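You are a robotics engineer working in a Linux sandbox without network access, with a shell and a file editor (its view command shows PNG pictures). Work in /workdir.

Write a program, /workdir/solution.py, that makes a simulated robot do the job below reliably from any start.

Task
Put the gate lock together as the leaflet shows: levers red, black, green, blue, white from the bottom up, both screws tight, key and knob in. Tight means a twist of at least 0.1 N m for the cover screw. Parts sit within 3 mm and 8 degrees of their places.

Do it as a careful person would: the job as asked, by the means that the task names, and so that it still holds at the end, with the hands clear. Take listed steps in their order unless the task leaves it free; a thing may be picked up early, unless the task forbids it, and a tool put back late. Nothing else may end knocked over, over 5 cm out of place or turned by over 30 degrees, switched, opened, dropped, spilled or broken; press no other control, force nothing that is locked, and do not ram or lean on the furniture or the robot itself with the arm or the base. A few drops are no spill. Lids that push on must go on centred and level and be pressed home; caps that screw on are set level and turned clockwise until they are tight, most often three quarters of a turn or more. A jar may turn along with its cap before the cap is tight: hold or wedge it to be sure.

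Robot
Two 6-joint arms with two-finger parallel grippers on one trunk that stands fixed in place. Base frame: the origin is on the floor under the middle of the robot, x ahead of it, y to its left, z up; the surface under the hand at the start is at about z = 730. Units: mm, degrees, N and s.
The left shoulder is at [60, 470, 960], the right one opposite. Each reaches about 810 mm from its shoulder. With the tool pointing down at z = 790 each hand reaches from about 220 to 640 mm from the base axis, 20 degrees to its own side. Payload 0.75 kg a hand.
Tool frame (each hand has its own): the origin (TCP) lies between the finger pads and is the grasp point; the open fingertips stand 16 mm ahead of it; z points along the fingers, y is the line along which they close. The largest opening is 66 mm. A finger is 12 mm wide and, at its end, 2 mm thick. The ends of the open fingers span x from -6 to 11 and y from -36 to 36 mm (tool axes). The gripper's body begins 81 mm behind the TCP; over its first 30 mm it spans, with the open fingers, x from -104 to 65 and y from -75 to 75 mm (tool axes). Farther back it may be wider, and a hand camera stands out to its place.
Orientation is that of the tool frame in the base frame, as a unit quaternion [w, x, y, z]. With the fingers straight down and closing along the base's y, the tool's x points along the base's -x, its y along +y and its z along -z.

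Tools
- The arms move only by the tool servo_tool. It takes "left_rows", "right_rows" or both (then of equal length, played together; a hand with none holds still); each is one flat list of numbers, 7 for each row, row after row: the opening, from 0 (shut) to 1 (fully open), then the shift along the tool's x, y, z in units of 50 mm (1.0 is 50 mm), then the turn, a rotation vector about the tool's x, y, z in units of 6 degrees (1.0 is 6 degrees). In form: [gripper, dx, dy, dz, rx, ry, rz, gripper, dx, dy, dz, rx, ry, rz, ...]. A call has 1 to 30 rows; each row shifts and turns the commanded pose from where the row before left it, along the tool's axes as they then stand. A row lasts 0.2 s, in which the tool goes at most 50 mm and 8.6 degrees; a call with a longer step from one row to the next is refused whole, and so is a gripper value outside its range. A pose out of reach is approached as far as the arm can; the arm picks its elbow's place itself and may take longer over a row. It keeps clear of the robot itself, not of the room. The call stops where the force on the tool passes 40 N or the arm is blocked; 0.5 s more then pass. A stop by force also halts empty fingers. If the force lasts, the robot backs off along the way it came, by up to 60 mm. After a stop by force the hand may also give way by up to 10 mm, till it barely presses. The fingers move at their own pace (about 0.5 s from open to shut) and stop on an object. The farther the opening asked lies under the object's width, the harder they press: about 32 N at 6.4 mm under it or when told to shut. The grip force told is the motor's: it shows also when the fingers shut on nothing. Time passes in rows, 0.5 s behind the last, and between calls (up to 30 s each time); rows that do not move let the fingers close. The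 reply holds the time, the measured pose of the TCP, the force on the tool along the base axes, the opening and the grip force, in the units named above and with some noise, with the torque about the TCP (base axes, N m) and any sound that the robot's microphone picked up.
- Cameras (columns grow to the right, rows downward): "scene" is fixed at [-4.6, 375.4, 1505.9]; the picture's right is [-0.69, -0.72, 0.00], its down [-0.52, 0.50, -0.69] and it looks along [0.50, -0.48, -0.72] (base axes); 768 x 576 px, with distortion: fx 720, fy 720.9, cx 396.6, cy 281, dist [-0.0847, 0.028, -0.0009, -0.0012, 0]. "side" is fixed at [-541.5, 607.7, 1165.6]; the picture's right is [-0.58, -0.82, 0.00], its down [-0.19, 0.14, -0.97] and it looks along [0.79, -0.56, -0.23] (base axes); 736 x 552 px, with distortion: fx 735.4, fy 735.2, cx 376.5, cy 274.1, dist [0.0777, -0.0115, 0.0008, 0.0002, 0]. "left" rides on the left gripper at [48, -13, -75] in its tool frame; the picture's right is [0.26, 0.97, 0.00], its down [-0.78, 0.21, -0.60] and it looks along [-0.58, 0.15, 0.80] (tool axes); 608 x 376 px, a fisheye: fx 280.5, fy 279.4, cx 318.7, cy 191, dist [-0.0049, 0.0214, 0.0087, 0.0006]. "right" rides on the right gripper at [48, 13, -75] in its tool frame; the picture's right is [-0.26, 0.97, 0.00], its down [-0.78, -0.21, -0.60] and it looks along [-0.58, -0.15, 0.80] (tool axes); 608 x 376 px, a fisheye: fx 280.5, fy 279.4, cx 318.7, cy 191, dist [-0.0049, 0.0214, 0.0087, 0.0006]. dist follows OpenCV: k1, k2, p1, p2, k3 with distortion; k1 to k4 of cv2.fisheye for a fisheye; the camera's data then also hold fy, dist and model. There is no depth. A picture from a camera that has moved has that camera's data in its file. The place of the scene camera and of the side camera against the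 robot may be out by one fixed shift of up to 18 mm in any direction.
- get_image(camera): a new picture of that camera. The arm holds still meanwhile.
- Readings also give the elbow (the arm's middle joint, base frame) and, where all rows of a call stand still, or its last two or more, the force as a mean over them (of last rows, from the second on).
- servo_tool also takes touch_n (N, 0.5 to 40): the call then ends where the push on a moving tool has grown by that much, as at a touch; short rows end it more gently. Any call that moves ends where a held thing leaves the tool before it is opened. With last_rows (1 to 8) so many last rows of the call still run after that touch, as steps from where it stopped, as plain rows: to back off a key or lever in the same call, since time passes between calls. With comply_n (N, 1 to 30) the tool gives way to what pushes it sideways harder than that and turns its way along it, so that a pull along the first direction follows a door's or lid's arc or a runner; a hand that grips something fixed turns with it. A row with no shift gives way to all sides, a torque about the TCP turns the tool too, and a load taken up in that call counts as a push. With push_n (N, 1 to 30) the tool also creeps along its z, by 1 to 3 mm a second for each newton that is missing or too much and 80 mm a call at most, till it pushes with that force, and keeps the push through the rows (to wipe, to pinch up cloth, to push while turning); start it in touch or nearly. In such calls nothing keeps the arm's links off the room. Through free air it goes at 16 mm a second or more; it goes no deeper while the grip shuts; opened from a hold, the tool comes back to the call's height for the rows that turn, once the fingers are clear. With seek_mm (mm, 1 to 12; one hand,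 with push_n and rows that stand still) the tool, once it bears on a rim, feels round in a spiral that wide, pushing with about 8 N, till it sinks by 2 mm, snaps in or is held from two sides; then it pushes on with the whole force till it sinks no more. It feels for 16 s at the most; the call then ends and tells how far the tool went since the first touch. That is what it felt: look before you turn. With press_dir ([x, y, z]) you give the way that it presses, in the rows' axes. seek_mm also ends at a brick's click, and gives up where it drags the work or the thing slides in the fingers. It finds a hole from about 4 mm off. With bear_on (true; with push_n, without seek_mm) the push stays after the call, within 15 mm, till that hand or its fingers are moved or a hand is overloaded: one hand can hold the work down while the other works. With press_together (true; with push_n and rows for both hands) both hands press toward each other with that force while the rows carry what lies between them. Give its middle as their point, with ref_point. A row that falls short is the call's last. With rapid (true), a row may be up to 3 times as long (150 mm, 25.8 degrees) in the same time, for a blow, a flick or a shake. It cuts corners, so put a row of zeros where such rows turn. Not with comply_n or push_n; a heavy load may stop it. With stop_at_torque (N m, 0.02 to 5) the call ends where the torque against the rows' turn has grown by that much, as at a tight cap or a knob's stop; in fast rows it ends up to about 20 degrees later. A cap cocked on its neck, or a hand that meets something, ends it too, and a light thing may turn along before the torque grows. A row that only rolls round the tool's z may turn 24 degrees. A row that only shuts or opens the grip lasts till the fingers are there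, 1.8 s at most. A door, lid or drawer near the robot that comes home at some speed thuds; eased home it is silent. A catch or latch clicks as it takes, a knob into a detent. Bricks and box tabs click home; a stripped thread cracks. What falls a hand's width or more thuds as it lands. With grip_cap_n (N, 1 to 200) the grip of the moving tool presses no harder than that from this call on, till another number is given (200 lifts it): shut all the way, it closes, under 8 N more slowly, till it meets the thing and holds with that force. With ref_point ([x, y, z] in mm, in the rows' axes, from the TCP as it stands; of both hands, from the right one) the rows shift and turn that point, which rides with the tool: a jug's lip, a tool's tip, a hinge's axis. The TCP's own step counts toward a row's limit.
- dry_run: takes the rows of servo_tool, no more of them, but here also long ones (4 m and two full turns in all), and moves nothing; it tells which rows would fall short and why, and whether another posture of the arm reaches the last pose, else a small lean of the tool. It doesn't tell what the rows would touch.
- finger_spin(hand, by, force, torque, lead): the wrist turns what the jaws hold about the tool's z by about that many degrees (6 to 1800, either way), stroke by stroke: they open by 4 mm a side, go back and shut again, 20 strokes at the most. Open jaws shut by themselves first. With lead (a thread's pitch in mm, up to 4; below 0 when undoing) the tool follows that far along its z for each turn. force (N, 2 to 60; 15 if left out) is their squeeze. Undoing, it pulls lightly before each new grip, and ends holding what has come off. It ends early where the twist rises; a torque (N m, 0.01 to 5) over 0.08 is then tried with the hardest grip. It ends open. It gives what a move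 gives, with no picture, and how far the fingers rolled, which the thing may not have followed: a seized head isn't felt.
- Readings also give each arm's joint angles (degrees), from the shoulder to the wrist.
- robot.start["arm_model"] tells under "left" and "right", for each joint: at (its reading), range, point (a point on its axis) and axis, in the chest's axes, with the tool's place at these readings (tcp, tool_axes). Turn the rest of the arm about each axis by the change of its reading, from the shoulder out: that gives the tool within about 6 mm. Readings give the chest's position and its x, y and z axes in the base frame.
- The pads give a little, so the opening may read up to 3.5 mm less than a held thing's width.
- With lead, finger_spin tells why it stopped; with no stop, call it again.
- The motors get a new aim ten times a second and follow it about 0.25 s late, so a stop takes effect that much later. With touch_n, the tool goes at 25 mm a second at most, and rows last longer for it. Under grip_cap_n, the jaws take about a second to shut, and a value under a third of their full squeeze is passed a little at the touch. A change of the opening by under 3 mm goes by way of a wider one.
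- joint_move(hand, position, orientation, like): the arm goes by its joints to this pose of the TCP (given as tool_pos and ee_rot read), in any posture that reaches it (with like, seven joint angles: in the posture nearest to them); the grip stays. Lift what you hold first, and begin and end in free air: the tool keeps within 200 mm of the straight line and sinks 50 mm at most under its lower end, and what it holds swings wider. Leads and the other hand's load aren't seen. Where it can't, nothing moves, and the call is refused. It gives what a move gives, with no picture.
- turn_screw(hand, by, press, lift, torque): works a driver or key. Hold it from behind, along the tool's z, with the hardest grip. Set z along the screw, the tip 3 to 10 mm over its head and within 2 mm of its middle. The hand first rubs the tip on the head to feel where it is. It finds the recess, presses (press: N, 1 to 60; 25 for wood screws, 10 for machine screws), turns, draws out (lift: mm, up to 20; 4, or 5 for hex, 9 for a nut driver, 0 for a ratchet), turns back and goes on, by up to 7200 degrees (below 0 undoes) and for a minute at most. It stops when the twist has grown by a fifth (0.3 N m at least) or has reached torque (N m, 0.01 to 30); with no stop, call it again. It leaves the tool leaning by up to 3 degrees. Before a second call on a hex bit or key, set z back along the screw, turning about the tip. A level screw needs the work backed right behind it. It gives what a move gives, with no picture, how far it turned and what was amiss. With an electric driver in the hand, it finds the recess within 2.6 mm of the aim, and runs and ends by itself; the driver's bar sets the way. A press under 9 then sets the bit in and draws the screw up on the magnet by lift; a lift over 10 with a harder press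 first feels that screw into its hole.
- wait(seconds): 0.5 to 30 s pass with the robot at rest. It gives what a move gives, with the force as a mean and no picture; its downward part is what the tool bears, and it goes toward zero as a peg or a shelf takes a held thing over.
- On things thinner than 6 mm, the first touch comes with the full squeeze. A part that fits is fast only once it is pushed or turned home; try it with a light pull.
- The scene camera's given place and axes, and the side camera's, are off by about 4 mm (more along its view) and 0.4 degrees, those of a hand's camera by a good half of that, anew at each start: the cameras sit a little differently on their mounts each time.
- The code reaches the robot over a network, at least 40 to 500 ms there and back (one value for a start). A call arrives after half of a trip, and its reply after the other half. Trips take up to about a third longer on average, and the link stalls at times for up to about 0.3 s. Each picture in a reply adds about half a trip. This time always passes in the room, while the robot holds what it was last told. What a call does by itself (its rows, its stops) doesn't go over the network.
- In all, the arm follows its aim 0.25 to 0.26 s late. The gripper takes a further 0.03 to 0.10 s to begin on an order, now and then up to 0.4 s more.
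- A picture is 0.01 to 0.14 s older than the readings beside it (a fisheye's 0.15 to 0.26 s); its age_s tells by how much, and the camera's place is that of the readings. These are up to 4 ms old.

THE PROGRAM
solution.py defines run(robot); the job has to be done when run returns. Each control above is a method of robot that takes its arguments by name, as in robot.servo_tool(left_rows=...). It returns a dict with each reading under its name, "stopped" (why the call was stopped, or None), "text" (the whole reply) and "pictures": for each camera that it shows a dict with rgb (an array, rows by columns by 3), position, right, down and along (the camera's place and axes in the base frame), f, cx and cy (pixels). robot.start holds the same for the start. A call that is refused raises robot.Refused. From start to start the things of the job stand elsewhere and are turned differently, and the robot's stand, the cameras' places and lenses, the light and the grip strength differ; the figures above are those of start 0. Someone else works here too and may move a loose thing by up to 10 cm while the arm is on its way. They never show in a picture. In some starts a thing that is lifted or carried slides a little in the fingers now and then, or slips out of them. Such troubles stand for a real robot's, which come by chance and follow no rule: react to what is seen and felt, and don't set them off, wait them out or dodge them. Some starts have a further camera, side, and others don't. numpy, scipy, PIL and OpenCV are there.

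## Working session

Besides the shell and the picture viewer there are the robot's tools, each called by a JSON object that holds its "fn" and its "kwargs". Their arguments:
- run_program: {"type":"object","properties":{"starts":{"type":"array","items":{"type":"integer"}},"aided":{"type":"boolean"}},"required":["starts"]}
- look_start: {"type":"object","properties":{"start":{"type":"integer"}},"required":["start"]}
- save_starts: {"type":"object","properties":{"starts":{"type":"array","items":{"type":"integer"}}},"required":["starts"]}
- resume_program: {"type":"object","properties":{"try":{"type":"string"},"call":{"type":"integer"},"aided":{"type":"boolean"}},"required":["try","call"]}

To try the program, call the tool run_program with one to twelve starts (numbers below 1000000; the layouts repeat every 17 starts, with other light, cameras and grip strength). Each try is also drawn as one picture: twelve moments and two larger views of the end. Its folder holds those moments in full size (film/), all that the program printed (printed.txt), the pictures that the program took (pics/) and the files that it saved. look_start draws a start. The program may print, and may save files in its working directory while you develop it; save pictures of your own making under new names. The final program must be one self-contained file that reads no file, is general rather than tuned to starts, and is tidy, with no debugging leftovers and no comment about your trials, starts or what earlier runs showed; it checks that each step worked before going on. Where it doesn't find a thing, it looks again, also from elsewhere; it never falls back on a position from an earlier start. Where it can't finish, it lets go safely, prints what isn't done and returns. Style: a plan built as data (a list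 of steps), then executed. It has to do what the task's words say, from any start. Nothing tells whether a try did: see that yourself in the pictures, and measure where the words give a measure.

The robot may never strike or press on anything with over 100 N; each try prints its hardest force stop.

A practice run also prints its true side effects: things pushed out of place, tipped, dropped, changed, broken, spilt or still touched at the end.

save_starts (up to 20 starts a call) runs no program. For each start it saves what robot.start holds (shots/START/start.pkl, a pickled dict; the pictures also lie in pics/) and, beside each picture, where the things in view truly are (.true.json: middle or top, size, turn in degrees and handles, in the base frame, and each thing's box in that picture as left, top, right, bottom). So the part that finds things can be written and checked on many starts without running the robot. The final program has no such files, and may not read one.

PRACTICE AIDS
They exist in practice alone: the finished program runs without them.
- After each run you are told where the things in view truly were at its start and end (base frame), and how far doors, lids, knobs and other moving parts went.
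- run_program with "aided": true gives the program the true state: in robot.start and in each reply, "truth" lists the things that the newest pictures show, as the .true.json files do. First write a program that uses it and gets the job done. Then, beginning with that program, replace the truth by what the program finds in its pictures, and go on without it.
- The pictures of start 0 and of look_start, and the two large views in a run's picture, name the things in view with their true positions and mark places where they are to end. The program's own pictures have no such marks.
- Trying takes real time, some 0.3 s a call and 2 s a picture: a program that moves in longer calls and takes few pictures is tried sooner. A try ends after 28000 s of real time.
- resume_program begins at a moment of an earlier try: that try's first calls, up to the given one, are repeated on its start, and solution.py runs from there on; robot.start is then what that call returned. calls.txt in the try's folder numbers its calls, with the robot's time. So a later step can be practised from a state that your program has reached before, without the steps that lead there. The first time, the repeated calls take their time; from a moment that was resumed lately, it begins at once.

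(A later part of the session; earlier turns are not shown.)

```bash
cd /workdir; cat src/30_vision.py src/50_arm.py
```

```text
# ---------------------------------------------------------------- pictures and edge fitting

def sample(image, pixels):
    pixels = pixels.astype(np.float32)
    return cv2.remap(image, pixels[..., 0], pixels[..., 1], cv2.INTER_LINEAR, borderMode=cv2.BORDER_REPLICATE)


class Picture:
    """A fisheye picture from a hand, with the arm's state when it was taken."""

    def __init__(self, arm, data):
        self.arm, self.q, self.width = arm, arm.q.copy(), arm.width
        self.rgb = data["rgb"]
        self.focal, self.centre = np.array([data["f"], data["fy"]]), np.array([data["cx"], data["cy"]])
        self.distortion = data["dist"]
        self.image = cv2.GaussianBlur(np.sqrt(self.rgb.astype(np.float32) + 6) * 16, (0, 0), 0.6)
        self.responses = None
        self.update()

    def update(self):
        """Take over the arm's newest calibration."""
        self.tool = self.arm.true_pose(self.q)
        self.pose = self.tool @ self.arm.mount
        self.eye = self.pose[:3, 3]

    def project(self, points):
        local = (points - self.eye) @ self.pose[:3, :3]
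        radius = np.hypot(local[..., 0], local[..., 1]) + 1e-9
        theta = np.arctan2(radius, local[..., 2])
        t, (k1, k2, k3, k4) = theta * theta, self.distortion
        scale = theta * (1 + t * (k1 + t * (k2 + t * (k3 + t * k4)))) / radius
        return local[..., :2] * scale[..., None] * self.focal + self.centre

    def rays(self, pixels):
        flat = (pixels - self.centre) / self.focal
        radius = np.linalg.norm(flat, axis=-1) + 1e-9
        grid = np.linspace(0, 1.4, 60)
        theta = np.interp(radius, grid * np.polyval([*self.distortion[::-1], 1], grid * grid), grid)
        local = np.concatenate([flat * (np.sin(theta) / radius)[..., None], np.cos(theta)[..., None]], -1)
        return local @ self.pose[:3, :3].T

    def inside(self, pixels):
        height, width = self.rgb.shape[:2]
        u, v = pixels[..., 0], pixels[..., 1]
        return (u > 3) & (u < width - 4) & (v > 3) & (v < height - 4) & (np.hypot(u - width / 2, v - height / 2) < 295)

    def fingers(self):
        return finger_shadows(self.tool, self.width)

    def hidden(self, points, solids):
        """Which points lie behind one of the (shape, pose) pairs."""
        covered = np.zeros(len(points), bool)
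        for shape, pose in solids:
            eye, local = apply(inv(pose), self.eye), apply(inv(pose), points)
            rays, middle = unit(local - eye), shape.middle - eye
            near = ~covered & (np.linalg.norm(np.cross(rays, middle), axis=1) < shape.radius)
            if near.any():
                covered[near] = shape.hides(eye, local[near])
        return covered

    def outline(self, shape, pose, solids):
        """The visible edge points of a shape: in space, in the picture, their normals and their weights."""
        index = shape.seen_edges(apply(inv(pose), self.eye))
        index = index[(shape.lengths[index] > 0) & self.inside(self.project(apply(pose, shape.points[index])))]
        index = index[~self.hidden(apply(pose, shape.points[index]), solids)]
        points = apply(pose, shape.points[index])
        pixels = self.project(points)
        along = (self.project(points + 0.1 * shape.tangents[index] @ pose[:3, :3].T) - pixels) * 10
        weights = np.minimum(np.linalg.norm(along, axis=1) * shape.lengths[index], 4)
        return points, pixels, unit(along)[:, ::-1] * (1, -1), weights

    def gradients(self, points, pivot):
        """How the points move in the picture with a twist about the pivot: n x 2 x 6."""
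        pixels = self.project(points)
        moves = np.stack([(self.project(points + 0.01 * axis) - pixels) * 100 for axis in pivot[:3, :3].T], -1)
        return np.concatenate([moves, np.radians(np.cross(apply(inv(pivot), points)[:, None], moves))], -1)

    def nearest_edges(self, pixels, normals, reach):
        """For each point, how far along its normal the likeliest edge lies, and how clear it is."""
        steps = np.arange(-reach - 1.5, reach + 1.51, 0.5)
        lines = pixels[:, None] + normals[:, None] * steps[:, None]
        along = normals[:, None, ::-1] * (1, -1)
        profile = sum(sample(self.image, lines + k * along) for k in (-1, 0, 1)) / 3
        slope = np.linalg.norm(profile[:, 2:] - profile[:, :-2], axis=2) / math.sqrt(3)
        before, here, after, steps = slope[:, :-2], slope[:, 1:-1], slope[:, 2:], steps[2:-2]
        peak = (here >= after) & (here > before) & (here > 1.25)
        best = (peak * (here / (here + 5)) ** 2 * np.exp(-0.5 * (steps / (0.6 * reach)) ** 2)).argmax(1)
        at = np.arange(len(pixels)), best
        a, b, c = before[at], here[at], after[at]
        return steps[best] + 0.5 * np.clip(0.5 * (a - c) / (a - 2 * b + c - 1e-6), -1, 1), peak[at] * b * b / (b * b + 6)

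    def edge_response(self, level):
        """Edge strength in twelve directions, spread widely (level 0) to not at all (level 2)."""
        if self.responses is None:
            gx, gy = (cv2.Sobel(self.image, cv2.CV_32F, *d, scale=1 / 8) for d in ((1, 0), (0, 1)))
            mean = np.full((1, 3), 1 / 3)
            cos, sin = cv2.transform(gx * gx - gy * gy, mean), cv2.transform(2 * gx * gy, mean)
            size = cv2.magnitude(cos, sin) + 1e-6
            maps = [np.maximum(cos * math.cos(a) + sin * math.sin(a), 0) ** 2 / (size * (size + 9))
                    for a in np.arange(12) * np.pi / 6]
            self.responses = [np.stack([cv2.GaussianBlur(cv2.dilate(m, np.ones((r + 1, r + 1))), (0, 0), 0.5 + r / 2)
                                        for m in maps]) for r in (4, 2, 0)]
        return self.responses[level]


@dataclass
class Fit:
    pose: np.ndarray
    score: float = 0.0              # share of the model's visible edges that the pictures bear out
    support: float = 0.0            # their length in pixels
    information: np.ndarray = None  # about the pivot


@dataclass
class Guess:
    """A shape at a pose that may be off by sigma (mm, degrees) in the pivot's axes."""
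    shape: Shape
    pose: np.ndarray
    pivot: np.ndarray
    sigma: tuple
    solids: list = field(default_factory=list)
    behind_fingers: bool = True

    def moved(self, x):
        return self.pivot @ twist(x) @ inv(self.pivot) @ self.pose

    def outline(self, picture, x):
        solids = self.solids + (picture.fingers() if self.behind_fingers else [])
        return picture.outline(self.shape, self.moved(x), solids)

    def refine(self, pictures, x=np.zeros(6), reaches=(4, 3, 2, 2)):
        """Pull the model's edges onto the nearest ones in the pictures."""
        prior = np.diag(1 / np.array(self.sigma, float) ** 2)
        for reach in reaches:
            rows = []
            for picture in pictures:
                points, pixels, normals, lengths = self.outline(picture, x)
                if len(points) >= 8:
                    pivot = frame(self.pivot[:3, :3], apply(self.pivot, x[:3]))
                    slopes = np.einsum("nk,nkj->nj", normals, picture.gradients(points, pivot))
                    rows.append((slopes, lengths, *picture.nearest_edges(pixels, normals, reach)))
            if not rows:
                return Fit(self.pose)
            slopes, lengths, offsets, clarity = map(np.concatenate, zip(*rows))
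            step = np.zeros(6)
            for width in (0.7, 0.45, 0.3):
                misfit = (offsets - slopes @ step) / (width * reach)
                weights = clarity * lengths * (2 / reach / (1 + misfit**2)) ** 2
                information = slopes.T @ (slopes * weights[:, None])
                step = np.linalg.solve(information + prior, slopes.T @ (weights * offsets) - prior @ x)
            x = np.r_[x[:3] + step[:3], untwist(twist(step) @ twist(x))[3:]]
        support = clarity * lengths @ np.exp(-0.5 * ((offsets - slopes @ step) / 0.6) ** 2)
        return Fit(self.moved(x), support / lengths.sum(), support, information)

    def search(self, pictures, tries=2000, keep=3):
        """Try many poses around the guess against the edge maps, and refine the best few."""
        random, sigma = np.random.default_rng(0), np.array(self.sigma, float)
        views, metric = [], np.zeros((6, 6))
        for picture in pictures:
            points, pixels, normals, lengths = self.outline(picture, np.zeros(6))
            if len(points) >= 8:
                some = random.permutation(len(points))[:max(60, 160 // len(pictures))]
                moves, normals = picture.gradients(points[some], self.pivot), normals[some]
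                direction = np.round(np.arctan2(normals[:, 1], normals[:, 0]) * 12 / np.pi).astype(int) % 12
                views.append((picture, pixels[some] + 0.5, moves, direction, lengths[some] * len(points) / len(some)))
                slopes = np.einsum("nk,nkj->nj", normals, moves)
                metric += slopes.T @ slopes / len(some)
        if not views:
            return Fit(self.pose)
        metric /= len(views)

        def rate(xs, level):
            total = 0
            for picture, pixels, moves, direction, lengths in views:
                response = picture.edge_response(level)
                u, v = (np.clip(pixels[:, k] + xs @ moves[:, k].T, 0, response.shape[2 - k] - 1).astype(int)
                        for k in (0, 1))
                total = total + response[direction, v, u] @ lengths
            return total / sum(view[4].sum() for view in views) - 0.004 * ((xs / sigma) ** 2).sum(1)

        xs = random.normal(size=(tries, 6)) * sigma
        xs[0] = 0
        xs = xs[np.argsort(-rate(xs, 0))[:40]]
        for level, spread in ((0, 3), (0, 2), (1, 1.5), (1, 1), (2, 0.6)):
            scatter = np.linalg.cholesky(np.linalg.inv(metric * 3 / spread**2 + np.diag(2 / sigma**2)))
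            near = xs[:, None] + random.normal(size=(len(xs), 40, 6)) @ scatter.T
            near[:, 0] = xs
            rates = rate(near.reshape(-1, 6), level).reshape(len(xs), -1)
            xs = near[np.arange(len(xs)), rates.argmax(1)][np.argsort(-rates.max(1))]
        distinct = []
        for x in xs:
            if all((x - other) @ metric @ (x - other) > 2 for other in distinct):
                distinct.append(x)
        return max((self.refine(pictures, x) for x in distinct[:keep]), key=lambda fit: fit.score)


# ---------------------------------------------------------------- the arms

OPENING = 66.0
LIFTING_LIMIT = 1.58        # under a greater load the shoulder can hold and lower, but not lift
STILL = np.array([0.04, 0.03, 0.06, 0.06, 0.03, 0.1])      # smaller turns of the joints aren't attempted
# Unknown errors of an arm: joint zeros, give under load, the hand's seat and the shoulder's place.
ERROR_SIGMA = np.r_[1.5, 1.5, 1.5, 3, 3, 3, 0.01, 0.6, 0.6, 1, 1, 0.01, 0.4, 0.4, 0.4, 0.2, 0.2, 0.2, 2, 2, 3]


NO_PAYLOAD = 0.0, (0, 0, 0)


def joint_twists(hand, q, payload=NO_PAYLOAD):
    """The twist that a degree of each joint gives (6 x 6, base axes), and the load that each bears.

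    The payload is a mass in kg and its place in the tool's axes.
    """
    frames = joint_frames(hand, q)
    axes = np.array([f[:3, k] for f, k in zip(frames, JOINT_AXES)])
    places = np.array([f[:3, 3] for f in frames[:6]])
    masses = ((1, 0.35, places[2]), (3, 0.35, places[4]), (5, 0.8, apply(frames[6], (0, 0, -120))),
              (5, payload[0], apply(frames[6], payload[1])))
    levers = sum(mass * (np.arange(6) <= last)[:, None] * (place - places) for last, mass, place in masses)
    load = (levers[:, 0] * axes[:, 1] - levers[:, 1] * axes[:, 0]) / 600
    return np.r_[np.radians(np.cross(places, axes)).T, axes.T], load


class Lag:
    """A Kalman filter for how far the soft joints trail their aim.

    Its state: each joint's friction and sag, and the twist by which the robot's own aim lies off ours.
    """
    FRICTION = np.array([0.17, 0.21, 0.16, 0.1, 0.19, 0.09])
    LOADED_FRICTION = np.array([0.0, 0.57, 0.48, 0.4, 0.45, 0.0])
    SAG = np.array([0.0, 1.2, 0.75, 1.0, 1.0, 0.0])
    JITTER = np.repeat([0.5, 0.1], 3)

    def __init__(self, hand):
        self.hand, self.payload = hand, NO_PAYLOAD
        self.state = np.r_[np.ones(6), -self.SAG, np.zeros(6)]
        self.covariance = np.diag(np.repeat([0.15, 0.15, 0], 6) ** 2)

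    def terms(self, q, direction):
        twists, load = joint_twists(self.hand, q, self.payload)
        friction = direction * (self.FRICTION + self.LOADED_FRICTION * np.abs(load))
        steady = np.linalg.solve(twists.T @ twists + 1e-3 * np.eye(6), twists.T)
        return np.c_[np.diag(friction), np.diag(load), steady]

    def predict(self, q, direction):
        return self.terms(q, direction) @ self.state

    def lose_aim(self, q):
        """The robot's aim is only known to within the joints' friction."""
        spread = joint_twists(self.hand, q)[0] * (0.15, 0.4, 0.3, 0.1, 0.15, 0.1)
        self.state[12:], self.covariance[12:], self.covariance[:, 12:] = 0, 0, 0
        self.covariance[12:, 12:] = spread @ spread.T

    def wander(self, pose, sigma):
        spread = adjoint(pose) * sigma
        self.covariance[12:, 12:] += spread @ spread.T

    def learn(self, q, direction, lag):
        """From the joints that were meant to move."""
        terms, lag = self.terms(q, direction)[direction != 0], lag[direction != 0]
        jitter = terms[:, 12:] @ adjoint(forward(self.hand, q)) * self.JITTER
        spread = self.covariance @ terms.T
        gain = spread @ np.linalg.inv(terms @ spread + jitter @ jitter.T + 0.03**2 * np.eye(len(terms)))
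        self.state += gain @ np.clip(lag - terms @ self.state, -2, 2)
        self.covariance -= gain @ spread.T


class Arm:
    """One arm. Joint angles are as the readings tell them; poses are true ones, after calibration."""

    def __init__(self, robot, hand):
        self.robot, self.hand = robot, hand
        self.errors = np.zeros(len(ERROR_SIGMA))
        self.read(robot.start)
        self.given_mount = inv(forward(hand, self.q)) @ self.camera_pose(robot.start["pictures"][hand])
        self.mount = self.given_mount
        self.opening, self.held = OPENING, None
        self.lag = Lag(hand)
        self.guess_aim()

    @staticmethod
    def camera_pose(data):
        axes = Rotation.from_matrix(np.array([data["right"], data["down"], data["along"]]).T)
        return frame(axes.as_matrix(), data["position"])

    def read(self, reply):
        """The joint readings are coarse; the tool's position refines them."""
        q = np.delete(reply[self.hand + "_joint angles"], 2) * JOINT_SIGNS[self.hand]
        pose = forward(self.hand, q)
        slopes = (adjoint(shift(*-pose[:3, 3])) @ joint_twists(self.hand, q)[0])[:3]
        misfit = np.array(reply[self.hand + "_tool_pos"]) - pose[:3, 3]
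        self.q = q + slopes.T @ np.linalg.solve(slopes @ slopes.T + 2 * np.eye(3), misfit)
        self.width = reply[self.hand + "_width"]
        self.force = np.array(reply[self.hand + "_force"])
        self.twist = -np.dot(reply[self.hand + "_wrist_torque"], pose[:3, 2])
        self.reply = reply

    def look(self):
        data = self.robot.get_image(camera=self.hand)["pictures"][self.hand]
        self.q = inverse(self.hand, self.camera_pose(data) @ inv(self.given_mount))
        return Picture(self, data)

    def true_pose(self, q):
        e = self.errors
        bent = q + e[:6] + e[6:12] * joint_twists(self.hand, q)[1]
        return shift(*e[18:]) @ forward(self.hand, bent) @ twist(e[12:18])

    def error_twists(self, q):
        """The twist of the tool that each of the errors gives, in base axes."""
        twists, load = joint_twists(self.hand, q)
        return np.c_[twists, twists * load, adjoint(self.true_pose(q)), np.eye(6)[:, :3]]

    @property
    def pose(self):
        return self.true_pose(self.q)

    def joints(self, pose):
        e = self.errors
        bent = inverse(self.hand, shift(*-e[18:]) @ pose @ inv(twist(e[12:18])))
        return bent - e[:6] - e[6:12] * joint_twists(self.hand, bent - e[:6])[1]

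    def load(self, pose, payload):
        return joint_twists(self.hand, self.joints(pose), payload)[1][1]

    def offset_to(self, pose):
        return pose[:3, 3] - self.pose[:3, 3]

    def aim_for(self, q):
        return q + self.lag.predict(q, self.direction)

    def guess_aim(self):
        """At the start and after a stop the arm has sunk from its aim until friction holds it."""
        self.direction = np.array([0, 0.9, 0.6, 0, 0, 0])
        self.lag.lose_aim(self.q)
        self.aim = self.aim_for(self.q)

    def row_count(self, start, goal, pace=49):
        step = untwist(inv(forward(self.hand, start)) @ forward(self.hand, goal))
        return step, max(1, math.ceil(max(np.linalg.norm(step[:3]) / pace, np.linalg.norm(step[3:]) / 8.5)))

    def rows_to(self, aim):
        step, count = self.row_count(self.aim, aim)
        if count > 1:
            return [row for part in np.linspace(self.aim, aim, count + 1)[1:] for row in self.rows_to(part)]
        self.aim = aim
        self.lag.wander(forward(self.hand, aim), np.repeat([math.hypot(0.27, np.linalg.norm(step[:3]) / 90), 0.04], 3))
        return [np.r_[step[:3] / 50, step[3:] / 6]]

    def play(self, rows, **options):
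        """Returns why the robot stopped, or None."""
        for k in range(0, len(rows), 30):
            flat = [float(value) for row in rows[k:k + 30] for value in (self.opening / OPENING, *row)]
            self.read(self.robot.servo_tool(**{self.hand + "_rows": flat}, **options))
            if self.reply["stopped"]:
                self.guess_aim()
                return self.reply["stopped"]
        return "the arm didn't follow" if np.abs(self.aim - self.q).max() > 12 else None

    def send(self, aims, rest=0, **options):
        return self.play([row for aim in aims for row in self.rows_to(aim)] + [np.zeros(6)] * rest, **options)

    def roll(self, degrees, pace=24, **options):
        """Turn only the last joint."""
        count = math.ceil(abs(degrees) / pace)
        self.aim = self.aim + np.eye(6)[5] * degrees
        self.lag.wander(self.pose, np.repeat([0.27, 0.04], 3) * math.sqrt(count))
        return self.play([np.eye(6)[5] * degrees / count / 6] * count, **options)

    def follow(self, path, pace=45, rest=0, free=True):
        """Go through joint angles at pace mm a row, taking up each joint's friction where it turns back.

        A move through free air also teaches how the joints lag.
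        """
        q, aims, run = self.q, [], np.zeros(6)
        for goal in path:
            change = goal - q
            self.direction = np.sign(change) * (np.abs(change) > STILL)
            run = np.where(run * change > 0, run, 0) + change
            count = self.row_count(q, goal, pace)[1]
            aims += list(np.linspace(self.aim_for(q), self.aim_for(goal), count + 1)[1:])
            q = goal
        stopped = self.send(aims, rest)
        if free and not stopped:
            stuck = (run + self.q - q) * self.direction < 0.03
            self.lag.learn(self.q, self.direction, self.aim - self.q + 0.08 * stuck * self.direction)
        return stopped

    def line(self, *poses, **options):
        """Move along straight lines through the poses."""
        path, here = [], self.pose
        for pose in poses:
            step = untwist(inv(here) @ pose)
            count = max(1, math.ceil(np.linalg.norm(step[:3]) / 44))
            path += [self.joints(here @ twist(step * k / count)) for k in range(1, count + 1)]
            here = pose
        return self.follow(path, **options)

    def press(self, force, depth, **options):
        """Creep straight down by at least about this depth, unless a push of this force stops it."""
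        start, lower = forward(self.hand, self.q), self.joints(raised(self.pose, -10))
        down = unit(forward(self.hand, lower)[:3, 3] - start[:3, 3])
        stopped = self.send([], int(np.clip(depth / 2.2 + 1.5, 1, 30)), push_n=force,
                            press_dir=(down @ start[:3, :3]).tolist(), **options)
        if not stopped:
            moved = forward(self.hand, self.q)[:3, 3] - start[:3, 3]
            sideways = 2 if "seek_mm" in options else 0.3
            self.aim = inverse(self.hand, shift(*moved) @ forward(self.hand, self.aim))
            self.lag.wander(shift(*start[:3, 3]), (sideways, sideways, 3, 0.05, 0.05, 0.05))
        return stopped

    def hold(self, thing):
        self.held = thing
        self.lag.payload = NO_PAYLOAD if thing is None else thing.payload(thing.local)

    def grip(self, opening):
        self.opening = float(np.clip(opening, 0, OPENING))
        return self.send([], rest=1)
```

```bash
cd /workdir; cat src/55_calibration.py src/60_parts.py src/70_scene.py
```

```text
# ---------------------------------------------------------------- calibration

UNEXPLAINED = np.array([0.3, 0.3, 0.3, 0.2, 0.2, 0.2])   # what the arm's model leaves over, at the tool


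def seat_camera(arm, pictures):
    """Find where the camera sits on the hand, from the fingers in its pictures."""
    fingers, shifts = finger_pair(pictures[0].width), []
    for picture in pictures:
        guess = Guess(fingers, picture.tool, picture.pose, (2, 2, 3, 0.2, 0.2, 0.2), behind_fingers=False)
        fit = guess.refine([picture], reaches=(16, 12, 8, 5, 3, 2, 2))
        shifts.append((fit.score, untwist(inv(fit.pose) @ picture.pose @ inv(arm.given_mount))))
    best = max(score for score, _ in shifts)
    arm.mount = twist(np.median([x for score, x in shifts if score > 0.85 * best], 0)) @ arm.given_mount


@dataclass(eq=False)
class Landmark:
    """A thing while it lies level at a known height and isn't moved."""
    pose: np.ndarray


class Calibration:
    """Least squares over all sightings of landmarks, for the arms' errors and the landmarks' places."""

    def __init__(self, arms):
        self.arms, self.sightings = list(arms), []
        self.covariance = np.diag(np.tile(ERROR_SIGMA, len(self.arms)) ** 2)

    def columns(self, arm):
        return np.arange(len(ERROR_SIGMA)) + self.arms.index(arm) * len(ERROR_SIGMA)

    def doubt(self, picture, pose):
        """How far off a thing at this pose may seem in the picture, in its own axes."""
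        slopes = adjoint(inv(pose)) @ picture.arm.error_twists(picture.q)
        columns = self.columns(picture.arm)
        return np.sqrt(np.diag(slopes @ self.covariance[np.ix_(columns, columns)] @ slopes.T)
                       + adjoint(inv(pose) @ picture.tool) ** 2 @ UNEXPLAINED**2)

    def add(self, picture, landmark, fit):
        seen, information = inv(picture.tool) @ fit.pose, fit.information / 4
        carry = adjoint(seen)
        slack = carry.T @ np.diag(UNEXPLAINED**-2) @ carry
        weight = information - information @ np.linalg.solve(information + slack, information)
        self.sightings.append((picture.arm, picture.q, landmark, seen, weight))

    def solve(self, rounds=2):
        landmarks = list(dict.fromkeys(sighting[2] for sighting in self.sightings))
        count, level = len(self.covariance), [0, 1, 5]
        prior = np.r_[np.tile(ERROR_SIGMA, len(self.arms)) ** -2, np.full(3 * len(landmarks), 1e-4)]
        for _ in range(rounds):
            errors = np.concatenate([arm.errors for arm in self.arms] + [np.zeros(3 * len(landmarks))])
            rows = []
            for arm, q, landmark, seen, weight in self.sightings:
                back = inv(landmark.pose)
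                rows.append((np.r_[self.columns(arm), count + 3 * landmarks.index(landmark) + np.arange(3)],
                             np.c_[adjoint(back) @ arm.error_twists(q), -np.eye(6)[:, level]],
                             untwist(back @ arm.true_pose(q) @ seen), weight))
            step = None
            for _ in range(4):
                normal, gradient = np.diag(prior), prior * errors
                for columns, slopes, misfit, weight in rows:
                    left = np.zeros(6) if step is None else misfit + slopes @ step[columns]
                    weighted = slopes.T @ weight / (1 + left @ weight @ left / 12)
                    normal[np.ix_(columns, columns)] += weighted @ slopes
                    gradient[columns] += weighted @ misfit
                step = -np.linalg.solve(normal, gradient)
            for arm in self.arms:
                arm.errors = arm.errors + step[self.columns(arm)]
            for landmark, (x, y, yaw) in zip(landmarks, step[count:].reshape(-1, 3)):
                landmark.pose = landmark.pose @ shift(x, y) @ turn("z", yaw)
        self.covariance = np.linalg.inv(normal)[:count, :count]


# ---------------------------------------------------------------- parts and how to hold them

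FINGERTIP = shift(3.8, 0, 16)      # the middle of the fingers' end edges, in the tool's axes
ANY_TURN = tuple(range(0, 360, 15))
LEANS = (-20, -10, 0, 7, 14, 21, 28, 35, 42, 49, 56)


@dataclass(eq=False)
class Grasp:
    pose: np.ndarray    # of the tool, in the part's axes
    width: float
    cost: float


def grasps(point, width, azimuths=(0, 180), leans=LEANS, depth=0, floor=0.0, best=5, cost=0):
    """Fingertips at a depth past a point of the part; at azimuth 0 they close along y and lean toward x."""
    x, y, z = point
    return [Grasp(shift(x, y, max(z, floor + 5 * abs(math.sin(math.radians(lean))))) @ turn("z", azimuth)
                  @ turn("y", -lean) @ DOWN @ shift(z=depth) @ inv(FINGERTIP), width,
                  cost + (abs(lean - best) / 25) ** 3)
            for azimuth in azimuths for lean in leans]


@dataclass(eq=False)
class Thing:
    name: str
    shape: Shape
    grasps: list = field(default_factory=list)
    turns: tuple = (0,)             # turns about its z that leave it the same
    heights: tuple = (0,)           # over the table, where it may stand at the start
    mass: float = 0.0
    centre: tuple = (0, 0, 0)       # of its mass
    holder: object = None           # the arm or the thing that carries it
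    local: np.ndarray = None        # its pose on the holder, else in the base frame
    landmark: Landmark = None

    @property
    def pose(self):
        return self.local if self.holder is None else self.holder.pose @ self.local

    def payload(self, in_hand):
        return self.mass, apply(in_hand, self.centre)

    def put(self, pose, holder=None):
        self.holder = holder
        self.local = pose if holder is None else inv(holder.pose) @ pose


LEVERS = {"red": (5.9, -2), "black": (1.4, -7), "green": (4.4, -4), "blue": (2.8, -8), "white": (7.3, -3)}


def lock_parts():
    lever_grasps = (grasps((12, 0, -1), 30, floor=-0.8)
                    + grasps((9.5, -3, 0), 41.1, (90, 270), LEANS[:-3], floor=-0.8, cost=2))
    key_grasps = grasps((0, 0, 68), 5.8, (90, 270), depth=-9, best=15) + grasps((0, 0, 68), 35.7, depth=4, cost=3)
    return [
        Thing("case", CASE),
        Thing("cover", COVER, grasps((-18, 32, 4.5), 32, (210, 30), floor=3.4), heights=(14,), mass=0.45),
        Thing("bolt", BOLT, grasps((31, 0, 15), 25.4), mass=0.33, centre=(35, 0, 10)),
        Thing("latch", LATCH, grasps((37, 0, 17), 17.5), mass=0.2, centre=(17, 0, 9)),
        *(Thing(colour + " lever", lever(*form), lever_grasps, heights=(14,), mass=0.05, centre=(25, 0, 2))
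          for colour, form in LEVERS.items()),
        Thing("knob", KNOB, grasps((0, 0, 57), 46, range(0, 90, 15), depth=5, best=28), (0, 90, 180, 270), (0, 6),
              mass=0.3, centre=(0, 0, 55)),
        Thing("key", KEY, key_grasps, heights=(6,), mass=0.05, centre=(0, 0, 40)),
        Thing("follower", FOLLOWER, grasps((0, 0, 19), 20.4, ANY_TURN), mass=0.06),
        Thing("ring", RING, grasps((0, 0, 4), 18.4, (0,), floor=1.5), ANY_TURN),
        *(Thing(name, SCREW, grasps((0, 0, 21.5), 11, (0,), depth=3, best=10), ANY_TURN)
          for name in ("first screw", "second screw"))]


@functools.cache
def hand_points(width):
    """Points on the fingers and the gripper's body, for clearances."""
    tip, root = finger_pieces(1)[0][0][::-1]
    outline = [np.r_[ring, (ring + np.roll(ring, 1, 0))[1::2] / 2] for ring in (tip, root)]
    finger = np.concatenate([outline[0] + (outline[1] - outline[0]) * d / 73
                             for d in (0, 3, 6, 9, 12, 16, 20, 25, 31, 38, 48, 60, 73)]) + (0, width / 2, 0)
    rail = itertools.product((-24, 24), range(-75, 76, 15), (-78,))
    cameras = [(x, y, z) for x, z in ((40, -80), (55, -73), (66, -85), (-45, -88), (-75, -108), (-112, -98))
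               for y in (-26, -13, 0, 13, 26)]
    wrist = itertools.product((-30, 30), (-30, 0, 30), (-110, -140, -170, -200))
    return np.r_[finger, finger * (1, -1, 1), [*rail, *cameras, *wrist]]


# ---------------------------------------------------------------- the scene

SEEN = 0.42     # the least share of its edges that must show for a thing to count as seen


class Scene:
    """Where everything is, as far as the pictures have shown."""

    def __init__(self, arms):
        self.arms = arms
        self.calibration = Calibration(arms)
        self.things = {thing.name: thing for thing in lock_parts()}

    def solids(self, *but):
        return [(thing.shape, thing.pose) for thing in self.things.values()
                if thing.local is not None and thing not in but]

    @staticmethod
    def clearance(points, solids, least):
        """The distance of the points from the solids, where it is less than the least so far."""
        for shape, pose in solids:
            local = apply(inv(pose), points)
            near = local[np.linalg.norm(local - shape.middle, axis=1) < shape.radius + max(least, 0)]
            if len(near):
                least = min(least, shape.distance(near).min())
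        return least

    def measure(self, thing, picture, slack):
        """Fit a thing that may be off by slack, or return None."""
        sigma = np.hypot(self.calibration.doubt(picture, thing.pose), slack)
        fit = Guess(thing.shape, thing.pose, thing.pose, sigma, self.solids(thing)).search([picture])
        return fit if fit.score > SEEN and fit.support > 40 else None

    def see(self, thing, picture, slack=(2, 2, 0.3, 0.3, 0.3, 2)):
        """Take a resting thing's pose from a picture, and improve the calibration with it."""
        fit = self.measure(thing, picture, slack)
        if fit is None:
            return False
        seen = inv(picture.tool) @ fit.pose
        if thing.landmark is not None:
            if np.linalg.norm((fit.pose - thing.landmark.pose)[:2, 3]) > 3:
                thing.landmark = Landmark(level(fit.pose, thing.landmark.pose[2, 3]))
            self.calibration.add(picture, thing.landmark, fit)
            self.calibration.solve(1)
            picture.update()
        thing.put(picture.tool @ seen, thing.holder)
        return True

    def see_held(self, thing, picture):
        """Find how a part lies between the fingers; it may have slid or swung."""
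        fits = [Guess(thing.shape, thing.pose, picture.tool @ FINGERTIP, sigma, self.solids(thing)).search([picture])
                for sigma in ((1, 0.4, 1, 1, 2, 1), (4, 0.5, 4, 2, 10, 2))]
        fit = fits[1] if fits[1].score > fits[0].score + 0.04 else fits[0]
        if fit.score > SEEN:
            thing.put(fit.pose, picture.arm)
        return fit.score > SEEN
```

```bash
cd /workdir; cat src/75_routes.py src/80_skills.py src/90_plan.py
```

```text
# ---------------------------------------------------------------- choosing hands, grasps and ways

HOVER = 40          # how far above its grasp a hand looks at a part
RELEASE = 5         # how much wider than the part the fingers open inside the case


@dataclass
class Move:
    """One hand takes a part by a grasp and brings it to a pose."""
    arm: Arm
    grasp: Grasp
    start: np.ndarray
    goal: np.ndarray
    cost: float
    final: bool = True


class Planner:
    def __init__(self, scene):
        self.scene = scene

    def pose_cost(self, arm, tool, width, solids):
        """How awkward a hand's pose is; infinite where it is out of reach or has no room."""
        if np.linalg.norm(wrist_reach(arm.hand, tool)) > UPPER_ARM + FOREARM + 10:
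            return math.inf
        qs = np.array([arm.joints(raised(tool, by)) for by in (0, HOVER)])
        margin = min((qs - JOINT_LOW).min(), (JOINT_HIGH - qs).min())
        if margin < 3:
            return math.inf
        points = apply(raised(tool, 1.5), hand_points(width + RELEASE))
        room = self.scene.clearance(points, solids, 10) if points[:, 2].min() > TABLE else 0
        return math.inf if room < 0.3 else 8 / margin + 2 / room + (qs[0, 5] / 150) ** 2

    def holds(self, thing, pose, choices=None):
        """For each hand and grasp that can hold a part at a pose: the cost, and the best of its equal poses."""
        solids, found = self.scene.solids(thing), {}
        poses = [pose @ turn("z", degrees) for degrees in thing.turns]
        for arm, grasp in choices or itertools.product(self.scene.arms, thing.grasps):
            costs = [self.pose_cost(arm, pose @ grasp.pose, grasp.width, solids) for pose in poses]
            if min(costs) < math.inf:
                found[arm, grasp] = min(costs) + grasp.cost / 2, poses[int(np.argmin(costs))]
        return dict(sorted(found.items(), key=lambda item: item[1][0]))

    @staticmethod
    def join(starts, goals):
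        moves = [Move(*key, start, goals[key][1], cost + goals[key][0])
                 for key, (cost, start) in starts.items() if key in goals]
        return min(moves, key=lambda move: move.cost, default=None)

    def free_spots(self, thing):
        """Level poses of a part on the bare table, roomy ones between the arms first."""
        solids, spots = self.scene.solids(thing), []
        outline = thing.shape.points[::max(1, len(thing.shape.points) // 40)] * (1, 1, 0)
        for x, y, yaw in itertools.product(range(280, 580, 30), range(-270, 271, 30),
                                           range(0, 360 // len(thing.turns), 45)):
            pose = shift(x, y, TABLE) @ turn("z", yaw) @ shift(*-thing.shape.middle[:2])
            room = self.scene.clearance(apply(pose, outline) + 8 * UP, solids, 45)
            if room > 18:
                spots.append((math.hypot(x - 360, 1.5 * y) - 4 * room, pose))
        return [pose for _, pose in sorted(spots, key=lambda spot: spot[0])]

    def next_move(self, thing, goal):
        """The move to the goal, or to a spot from which the part can be taken up in a better way."""
        starts, goals = self.holds(thing, thing.pose), self.holds(thing, goal)
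        best = self.join(starts, goals)
        if not starts or not goals or best and best.cost < 8:
            return best
        least = best.cost - 4 if best else math.inf
        for count, spot in enumerate(self.free_spots(thing)):
            if best and count > 60:
                break
            first = self.join(starts, self.holds(thing, spot, list(starts)[:5]))
            second = first and self.join(self.holds(thing, spot, list(goals)[:5]), goals)
            if second and first.cost + second.cost < least:
                best, least = first, first.cost + second.cost
                best.final = False
        return best

    def route(self, arm, goal):
        """Joint angles that lead up, across and down to the goal, clear of everything."""
        points = hand_points(arm.width)[::3]
        if arm.held is not None:
            points = np.r_[points, apply(arm.held.local, arm.held.shape.points[::12])]
        solids, ends = self.scene.solids(arm.held), (arm.pose, goal)
        lows = [apply(pose, points)[:, 2].min() for pose in ends]
        for height in range(50, 200, 15):
            tops = [raised(pose, max(0, TABLE + height - low)) for pose, low in zip(ends, lows)]
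            across = np.linspace(*(arm.joints(pose) for pose in tops), 14)
            if all(self.scene.clearance(apply(arm.true_pose(q), points), solids, 15) > 14 for q in across):
                break
        up, down = ([arm.joints(raised(pose, by)) for by in np.arange(0, top[2, 3] - pose[2, 3], 30)]
                    for pose, top in zip(ends, tops))
        return up[1:] + [across[0], across[-1]] + down[::-1]

    def peek(self, arm, pose, base):
        """A pose beside the given one, no heavier to hold, from which the base shows past the part in the hand."""
        def showing(tool):
            camera, points = tool @ arm.mount, apply(base.pose, base.shape.points[::4])
            x, y, z = apply(inv(camera), points).T
            seen = (np.abs(x) < 1.4 * z) & (np.abs(y) < 0.75 * z)
            for shape, place in [(arm.held.shape, tool @ arm.held.local), *finger_shadows(tool, arm.width)]:
                seen &= ~shape.hides(apply(inv(place), camera[:3, 3]), apply(inv(place), points))
            return seen.sum()

        heaviest = max(LIFTING_LIMIT, arm.load(pose, arm.lag.payload) - 0.03)
        poses = [shift(x, y) @ pose for x, y in circle(0, 0, 110, 16)]
        return max((pose for pose in poses if joint_margin(arm.hand, pose) > 3
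                    and arm.load(pose, arm.lag.payload) < heaviest), key=showing)


# ---------------------------------------------------------------- skills

PARKING = {"left": shift(330, 440, 930) @ DOWN, "right": shift(330, -500, 930) @ DOWN}


class Setback(Exception):
    """A step didn't work this time."""


class Hands:
    """Looking, picking and placing, each checked."""

    def __init__(self, robot):
        self.robot = robot
        self.arms = {hand: Arm(robot, hand) for hand in SHOULDERS}
        self.scene = Scene(list(self.arms.values()))
        self.planner = Planner(self.scene)

    def check(self, stopped):
        if stopped:
            raise Setback(stopped)

    def park(self, arm):
        if np.linalg.norm(arm.offset_to(PARKING[arm.hand])) > 60:
            self.check(arm.follow(self.planner.route(arm, PARKING[arm.hand])))

    def travel(self, arm, goal):
        for other in self.scene.arms:
            if other is not arm:
                self.park(other)
        self.check(arm.follow(self.planner.route(arm, goal), rest=1))

    def approach(self, arm, goal, heights):
        """Come down through free air in steps, each making up for what the one before left."""
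        for height in heights:
            self.check(arm.line(raised(goal, height)))

    def lower(self, arm, goal, force=3, **options):
        """Creep down to the goal's height. Returns how far above it something held the hand up."""
        left = -arm.offset_to(goal)[2]
        while left > 0.7:
            self.check(arm.press(force, left, **options))
            left, before = -arm.offset_to(goal)[2], left
            if before - left < 1 or options:
                break
        return left

    def lift(self, arm, height):
        self.check(arm.line(raised(arm.pose, 4), raised(arm.pose, height), pace=20, rest=1))

    def reach_for(self, thing, move):
        """Bring the open fingers around a part."""
        arm, grasp = move.arm, move.grasp
        thing.put(move.start, thing.holder)
        arm.opening = min(grasp.width + (RELEASE if thing.holder else 10), OPENING)
        self.travel(arm, raised(thing.pose @ grasp.pose, HOVER))
        if not self.scene.see(thing, arm.look(), (3, 3, 0.5, 0.5, 0.5, 3)):
            raise Setback(f"the {thing.name} isn't where it was")
        goal = thing.pose @ grasp.pose
        self.approach(arm, goal, (26, 14, 5))
        for _ in range(3):
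            self.check(arm.line(goal))
            if arm.offset_to(goal)[2] > -0.8:
                return
        if arm.offset_to(goal)[2] < -2:
            self.lift(arm, HOVER)
            raise Setback(f"something holds the fingers off the {thing.name}")

    def pick(self, thing, move):
        arm, grasp = move.arm, move.grasp
        self.reach_for(thing, move)
        arm.grip(0)
        if not -4.5 < arm.width - grasp.width < 2:
            arm.grip(grasp.width + RELEASE)
            self.lift(arm, HOVER)
            raise Setback(f"the fingers missed the {thing.name}")
        thing.holder, thing.local = arm, squared_up(inv(arm.pose) @ thing.pose, grasp)
        thing.landmark = None
        arm.hold(thing)
        self.lift(arm, 45)
        self.look_at_held(arm)

    def look_at_held(self, arm):
        picture = arm.look()
        if not self.scene.see_held(arm.held, picture):
            raise Setback(f"the {arm.held.name} doesn't show between the fingers")
        return picture

    def let_go(self, arm, width, pose, holder=None):
        thing = arm.held
        arm.grip(width + RELEASE)
        thing.put(pose, holder)
        arm.hold(None)
        self.lift(arm, HOVER)

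    def put_down(self, thing, move):
        """Set a part on the table, to take it up anew."""
        arm = move.arm
        self.travel(arm, raised(move.goal @ inv(thing.local), 25))
        self.look_at_held(arm)
        goal = move.goal @ inv(thing.local)
        self.approach(arm, goal, (14, 6))
        if self.lower(arm, goal) > 4:
            raise Setback(f"something lies where the {thing.name} was to be set down")
        self.let_go(arm, move.grasp.width, level(thing.pose, TABLE))

    def insert(self, thing, move, step):
        arm, base = move.arm, self.scene.things[step.base]
        seat = inv(base.pose) @ raised(move.goal, -step.drop)

        def seated():
            return base.pose @ seat @ inv(thing.local)

        def aim():
            if not self.scene.see(base, self.look_at_held(arm)):
                raise Setback(f"the {base.name} isn't where it was")

        if step.hides_base:
            self.travel(arm, self.planner.peek(arm, raised(seated(), step.entry + 30), base))
            aim()
        self.travel(arm, raised(seated(), step.entry + 24))
        for _ in range(4):
            if not step.hides_base:
                aim()
            self.approach(arm, seated(), (step.entry + 17, step.entry + 11))
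            if step.hides_base:
                self.scene.see(base, self.look_at_held(arm), (0.7, 0.7, 0.1, 0.1, 0.1, 0.2))
            else:
                aim()
            for height in (8, 5.5, 3):
                self.approach(arm, seated(), [step.entry + height])
                if np.linalg.norm(arm.offset_to(seated())[:2]) < 0.5:
                    break
            goal = raised(seated(), step.drop)
            left = self.lower(arm, goal)
            if left > 2 and step.seek:
                self.lower(arm, goal, 4, seek_mm=step.seek)
                left = self.lower(arm, goal)
            if left <= 2:
                self.let_go(arm, move.grasp.width, base.pose @ seat, base)
                return
            self.lift(arm, step.entry + 24 - step.drop - left)
        raise Setback(f"the {thing.name} won't go in")


def squared_up(local, grasp):
    """A part's pose in the hand once the closing fingers have centred it."""
    x, _, z, _, swing, _ = untwist(inv(FINGERTIP) @ local @ grasp.pose @ FINGERTIP)
    return FINGERTIP @ twist(np.array([x, 0, z, 0, swing, 0])) @ inv(grasp.pose @ FINGERTIP)


# ---------------------------------------------------------------- the plan

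@dataclass
class Insert:
    """Set a part into its seat, given in the axes of the case or the cover."""
    part: str
    base: str
    seat: np.ndarray
    entry: float                # how far above the seat it first meets what guides it
    drop: float = 0.0           # how far above the seat it is let go
    seek: float = 0.0           # how widely it may feel for its hole
    hides_base: bool = False

    def run(self, hands):
        thing, base = (hands.scene.things[name] for name in (self.part, self.base))
        while True:
            move = hands.planner.next_move(thing, raised(base.pose @ self.seat, self.drop))
            if move is None:
                raise Setback("no way")
            hands.pick(thing, move)
            if move.final:
                break
            hands.put_down(thing, move)
        hands.insert(thing, move, self)
        picture = move.arm.look()
        if not self.hides_base:
            hands.scene.see(base, picture)
        hands.scene.see(thing, picture, (1, 1, 1, 1, 1, 2))


PLAN = [
    Insert("bolt", "case", shift(30, -2, 4), 33),
    Insert("ring", "case", shift(2, -36, 4), 23, drop=5, seek=3),
    *(Insert(colour + " lever", "case", shift(-40, -2, 7.5 + k * LEVER_THICKNESS) @ turn("z", 1),
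             29.5 - k * LEVER_THICKNESS, drop=1) for k, colour in enumerate(LEVERS)),
    Insert("latch", "case", shift(28.8, 44.8, 4), 25, drop=9),
    Insert("follower", "case", shift(-18, 32, 4), 11, seek=3),
    Insert("cover", "case", shift(0, 0, 29), 8, seek=3, hides_base=True),
    Insert("first screw", "cover", shift(-68, 43, -10), 13, seek=3),
    Insert("second screw", "cover", shift(66, -43, -10), 13, seek=3),
    Insert("key", "cover", shift(2, -36, -16), 19, seek=3),
    Insert("knob", "cover", shift(-18, 32, -18), 31, seek=3),
]
```

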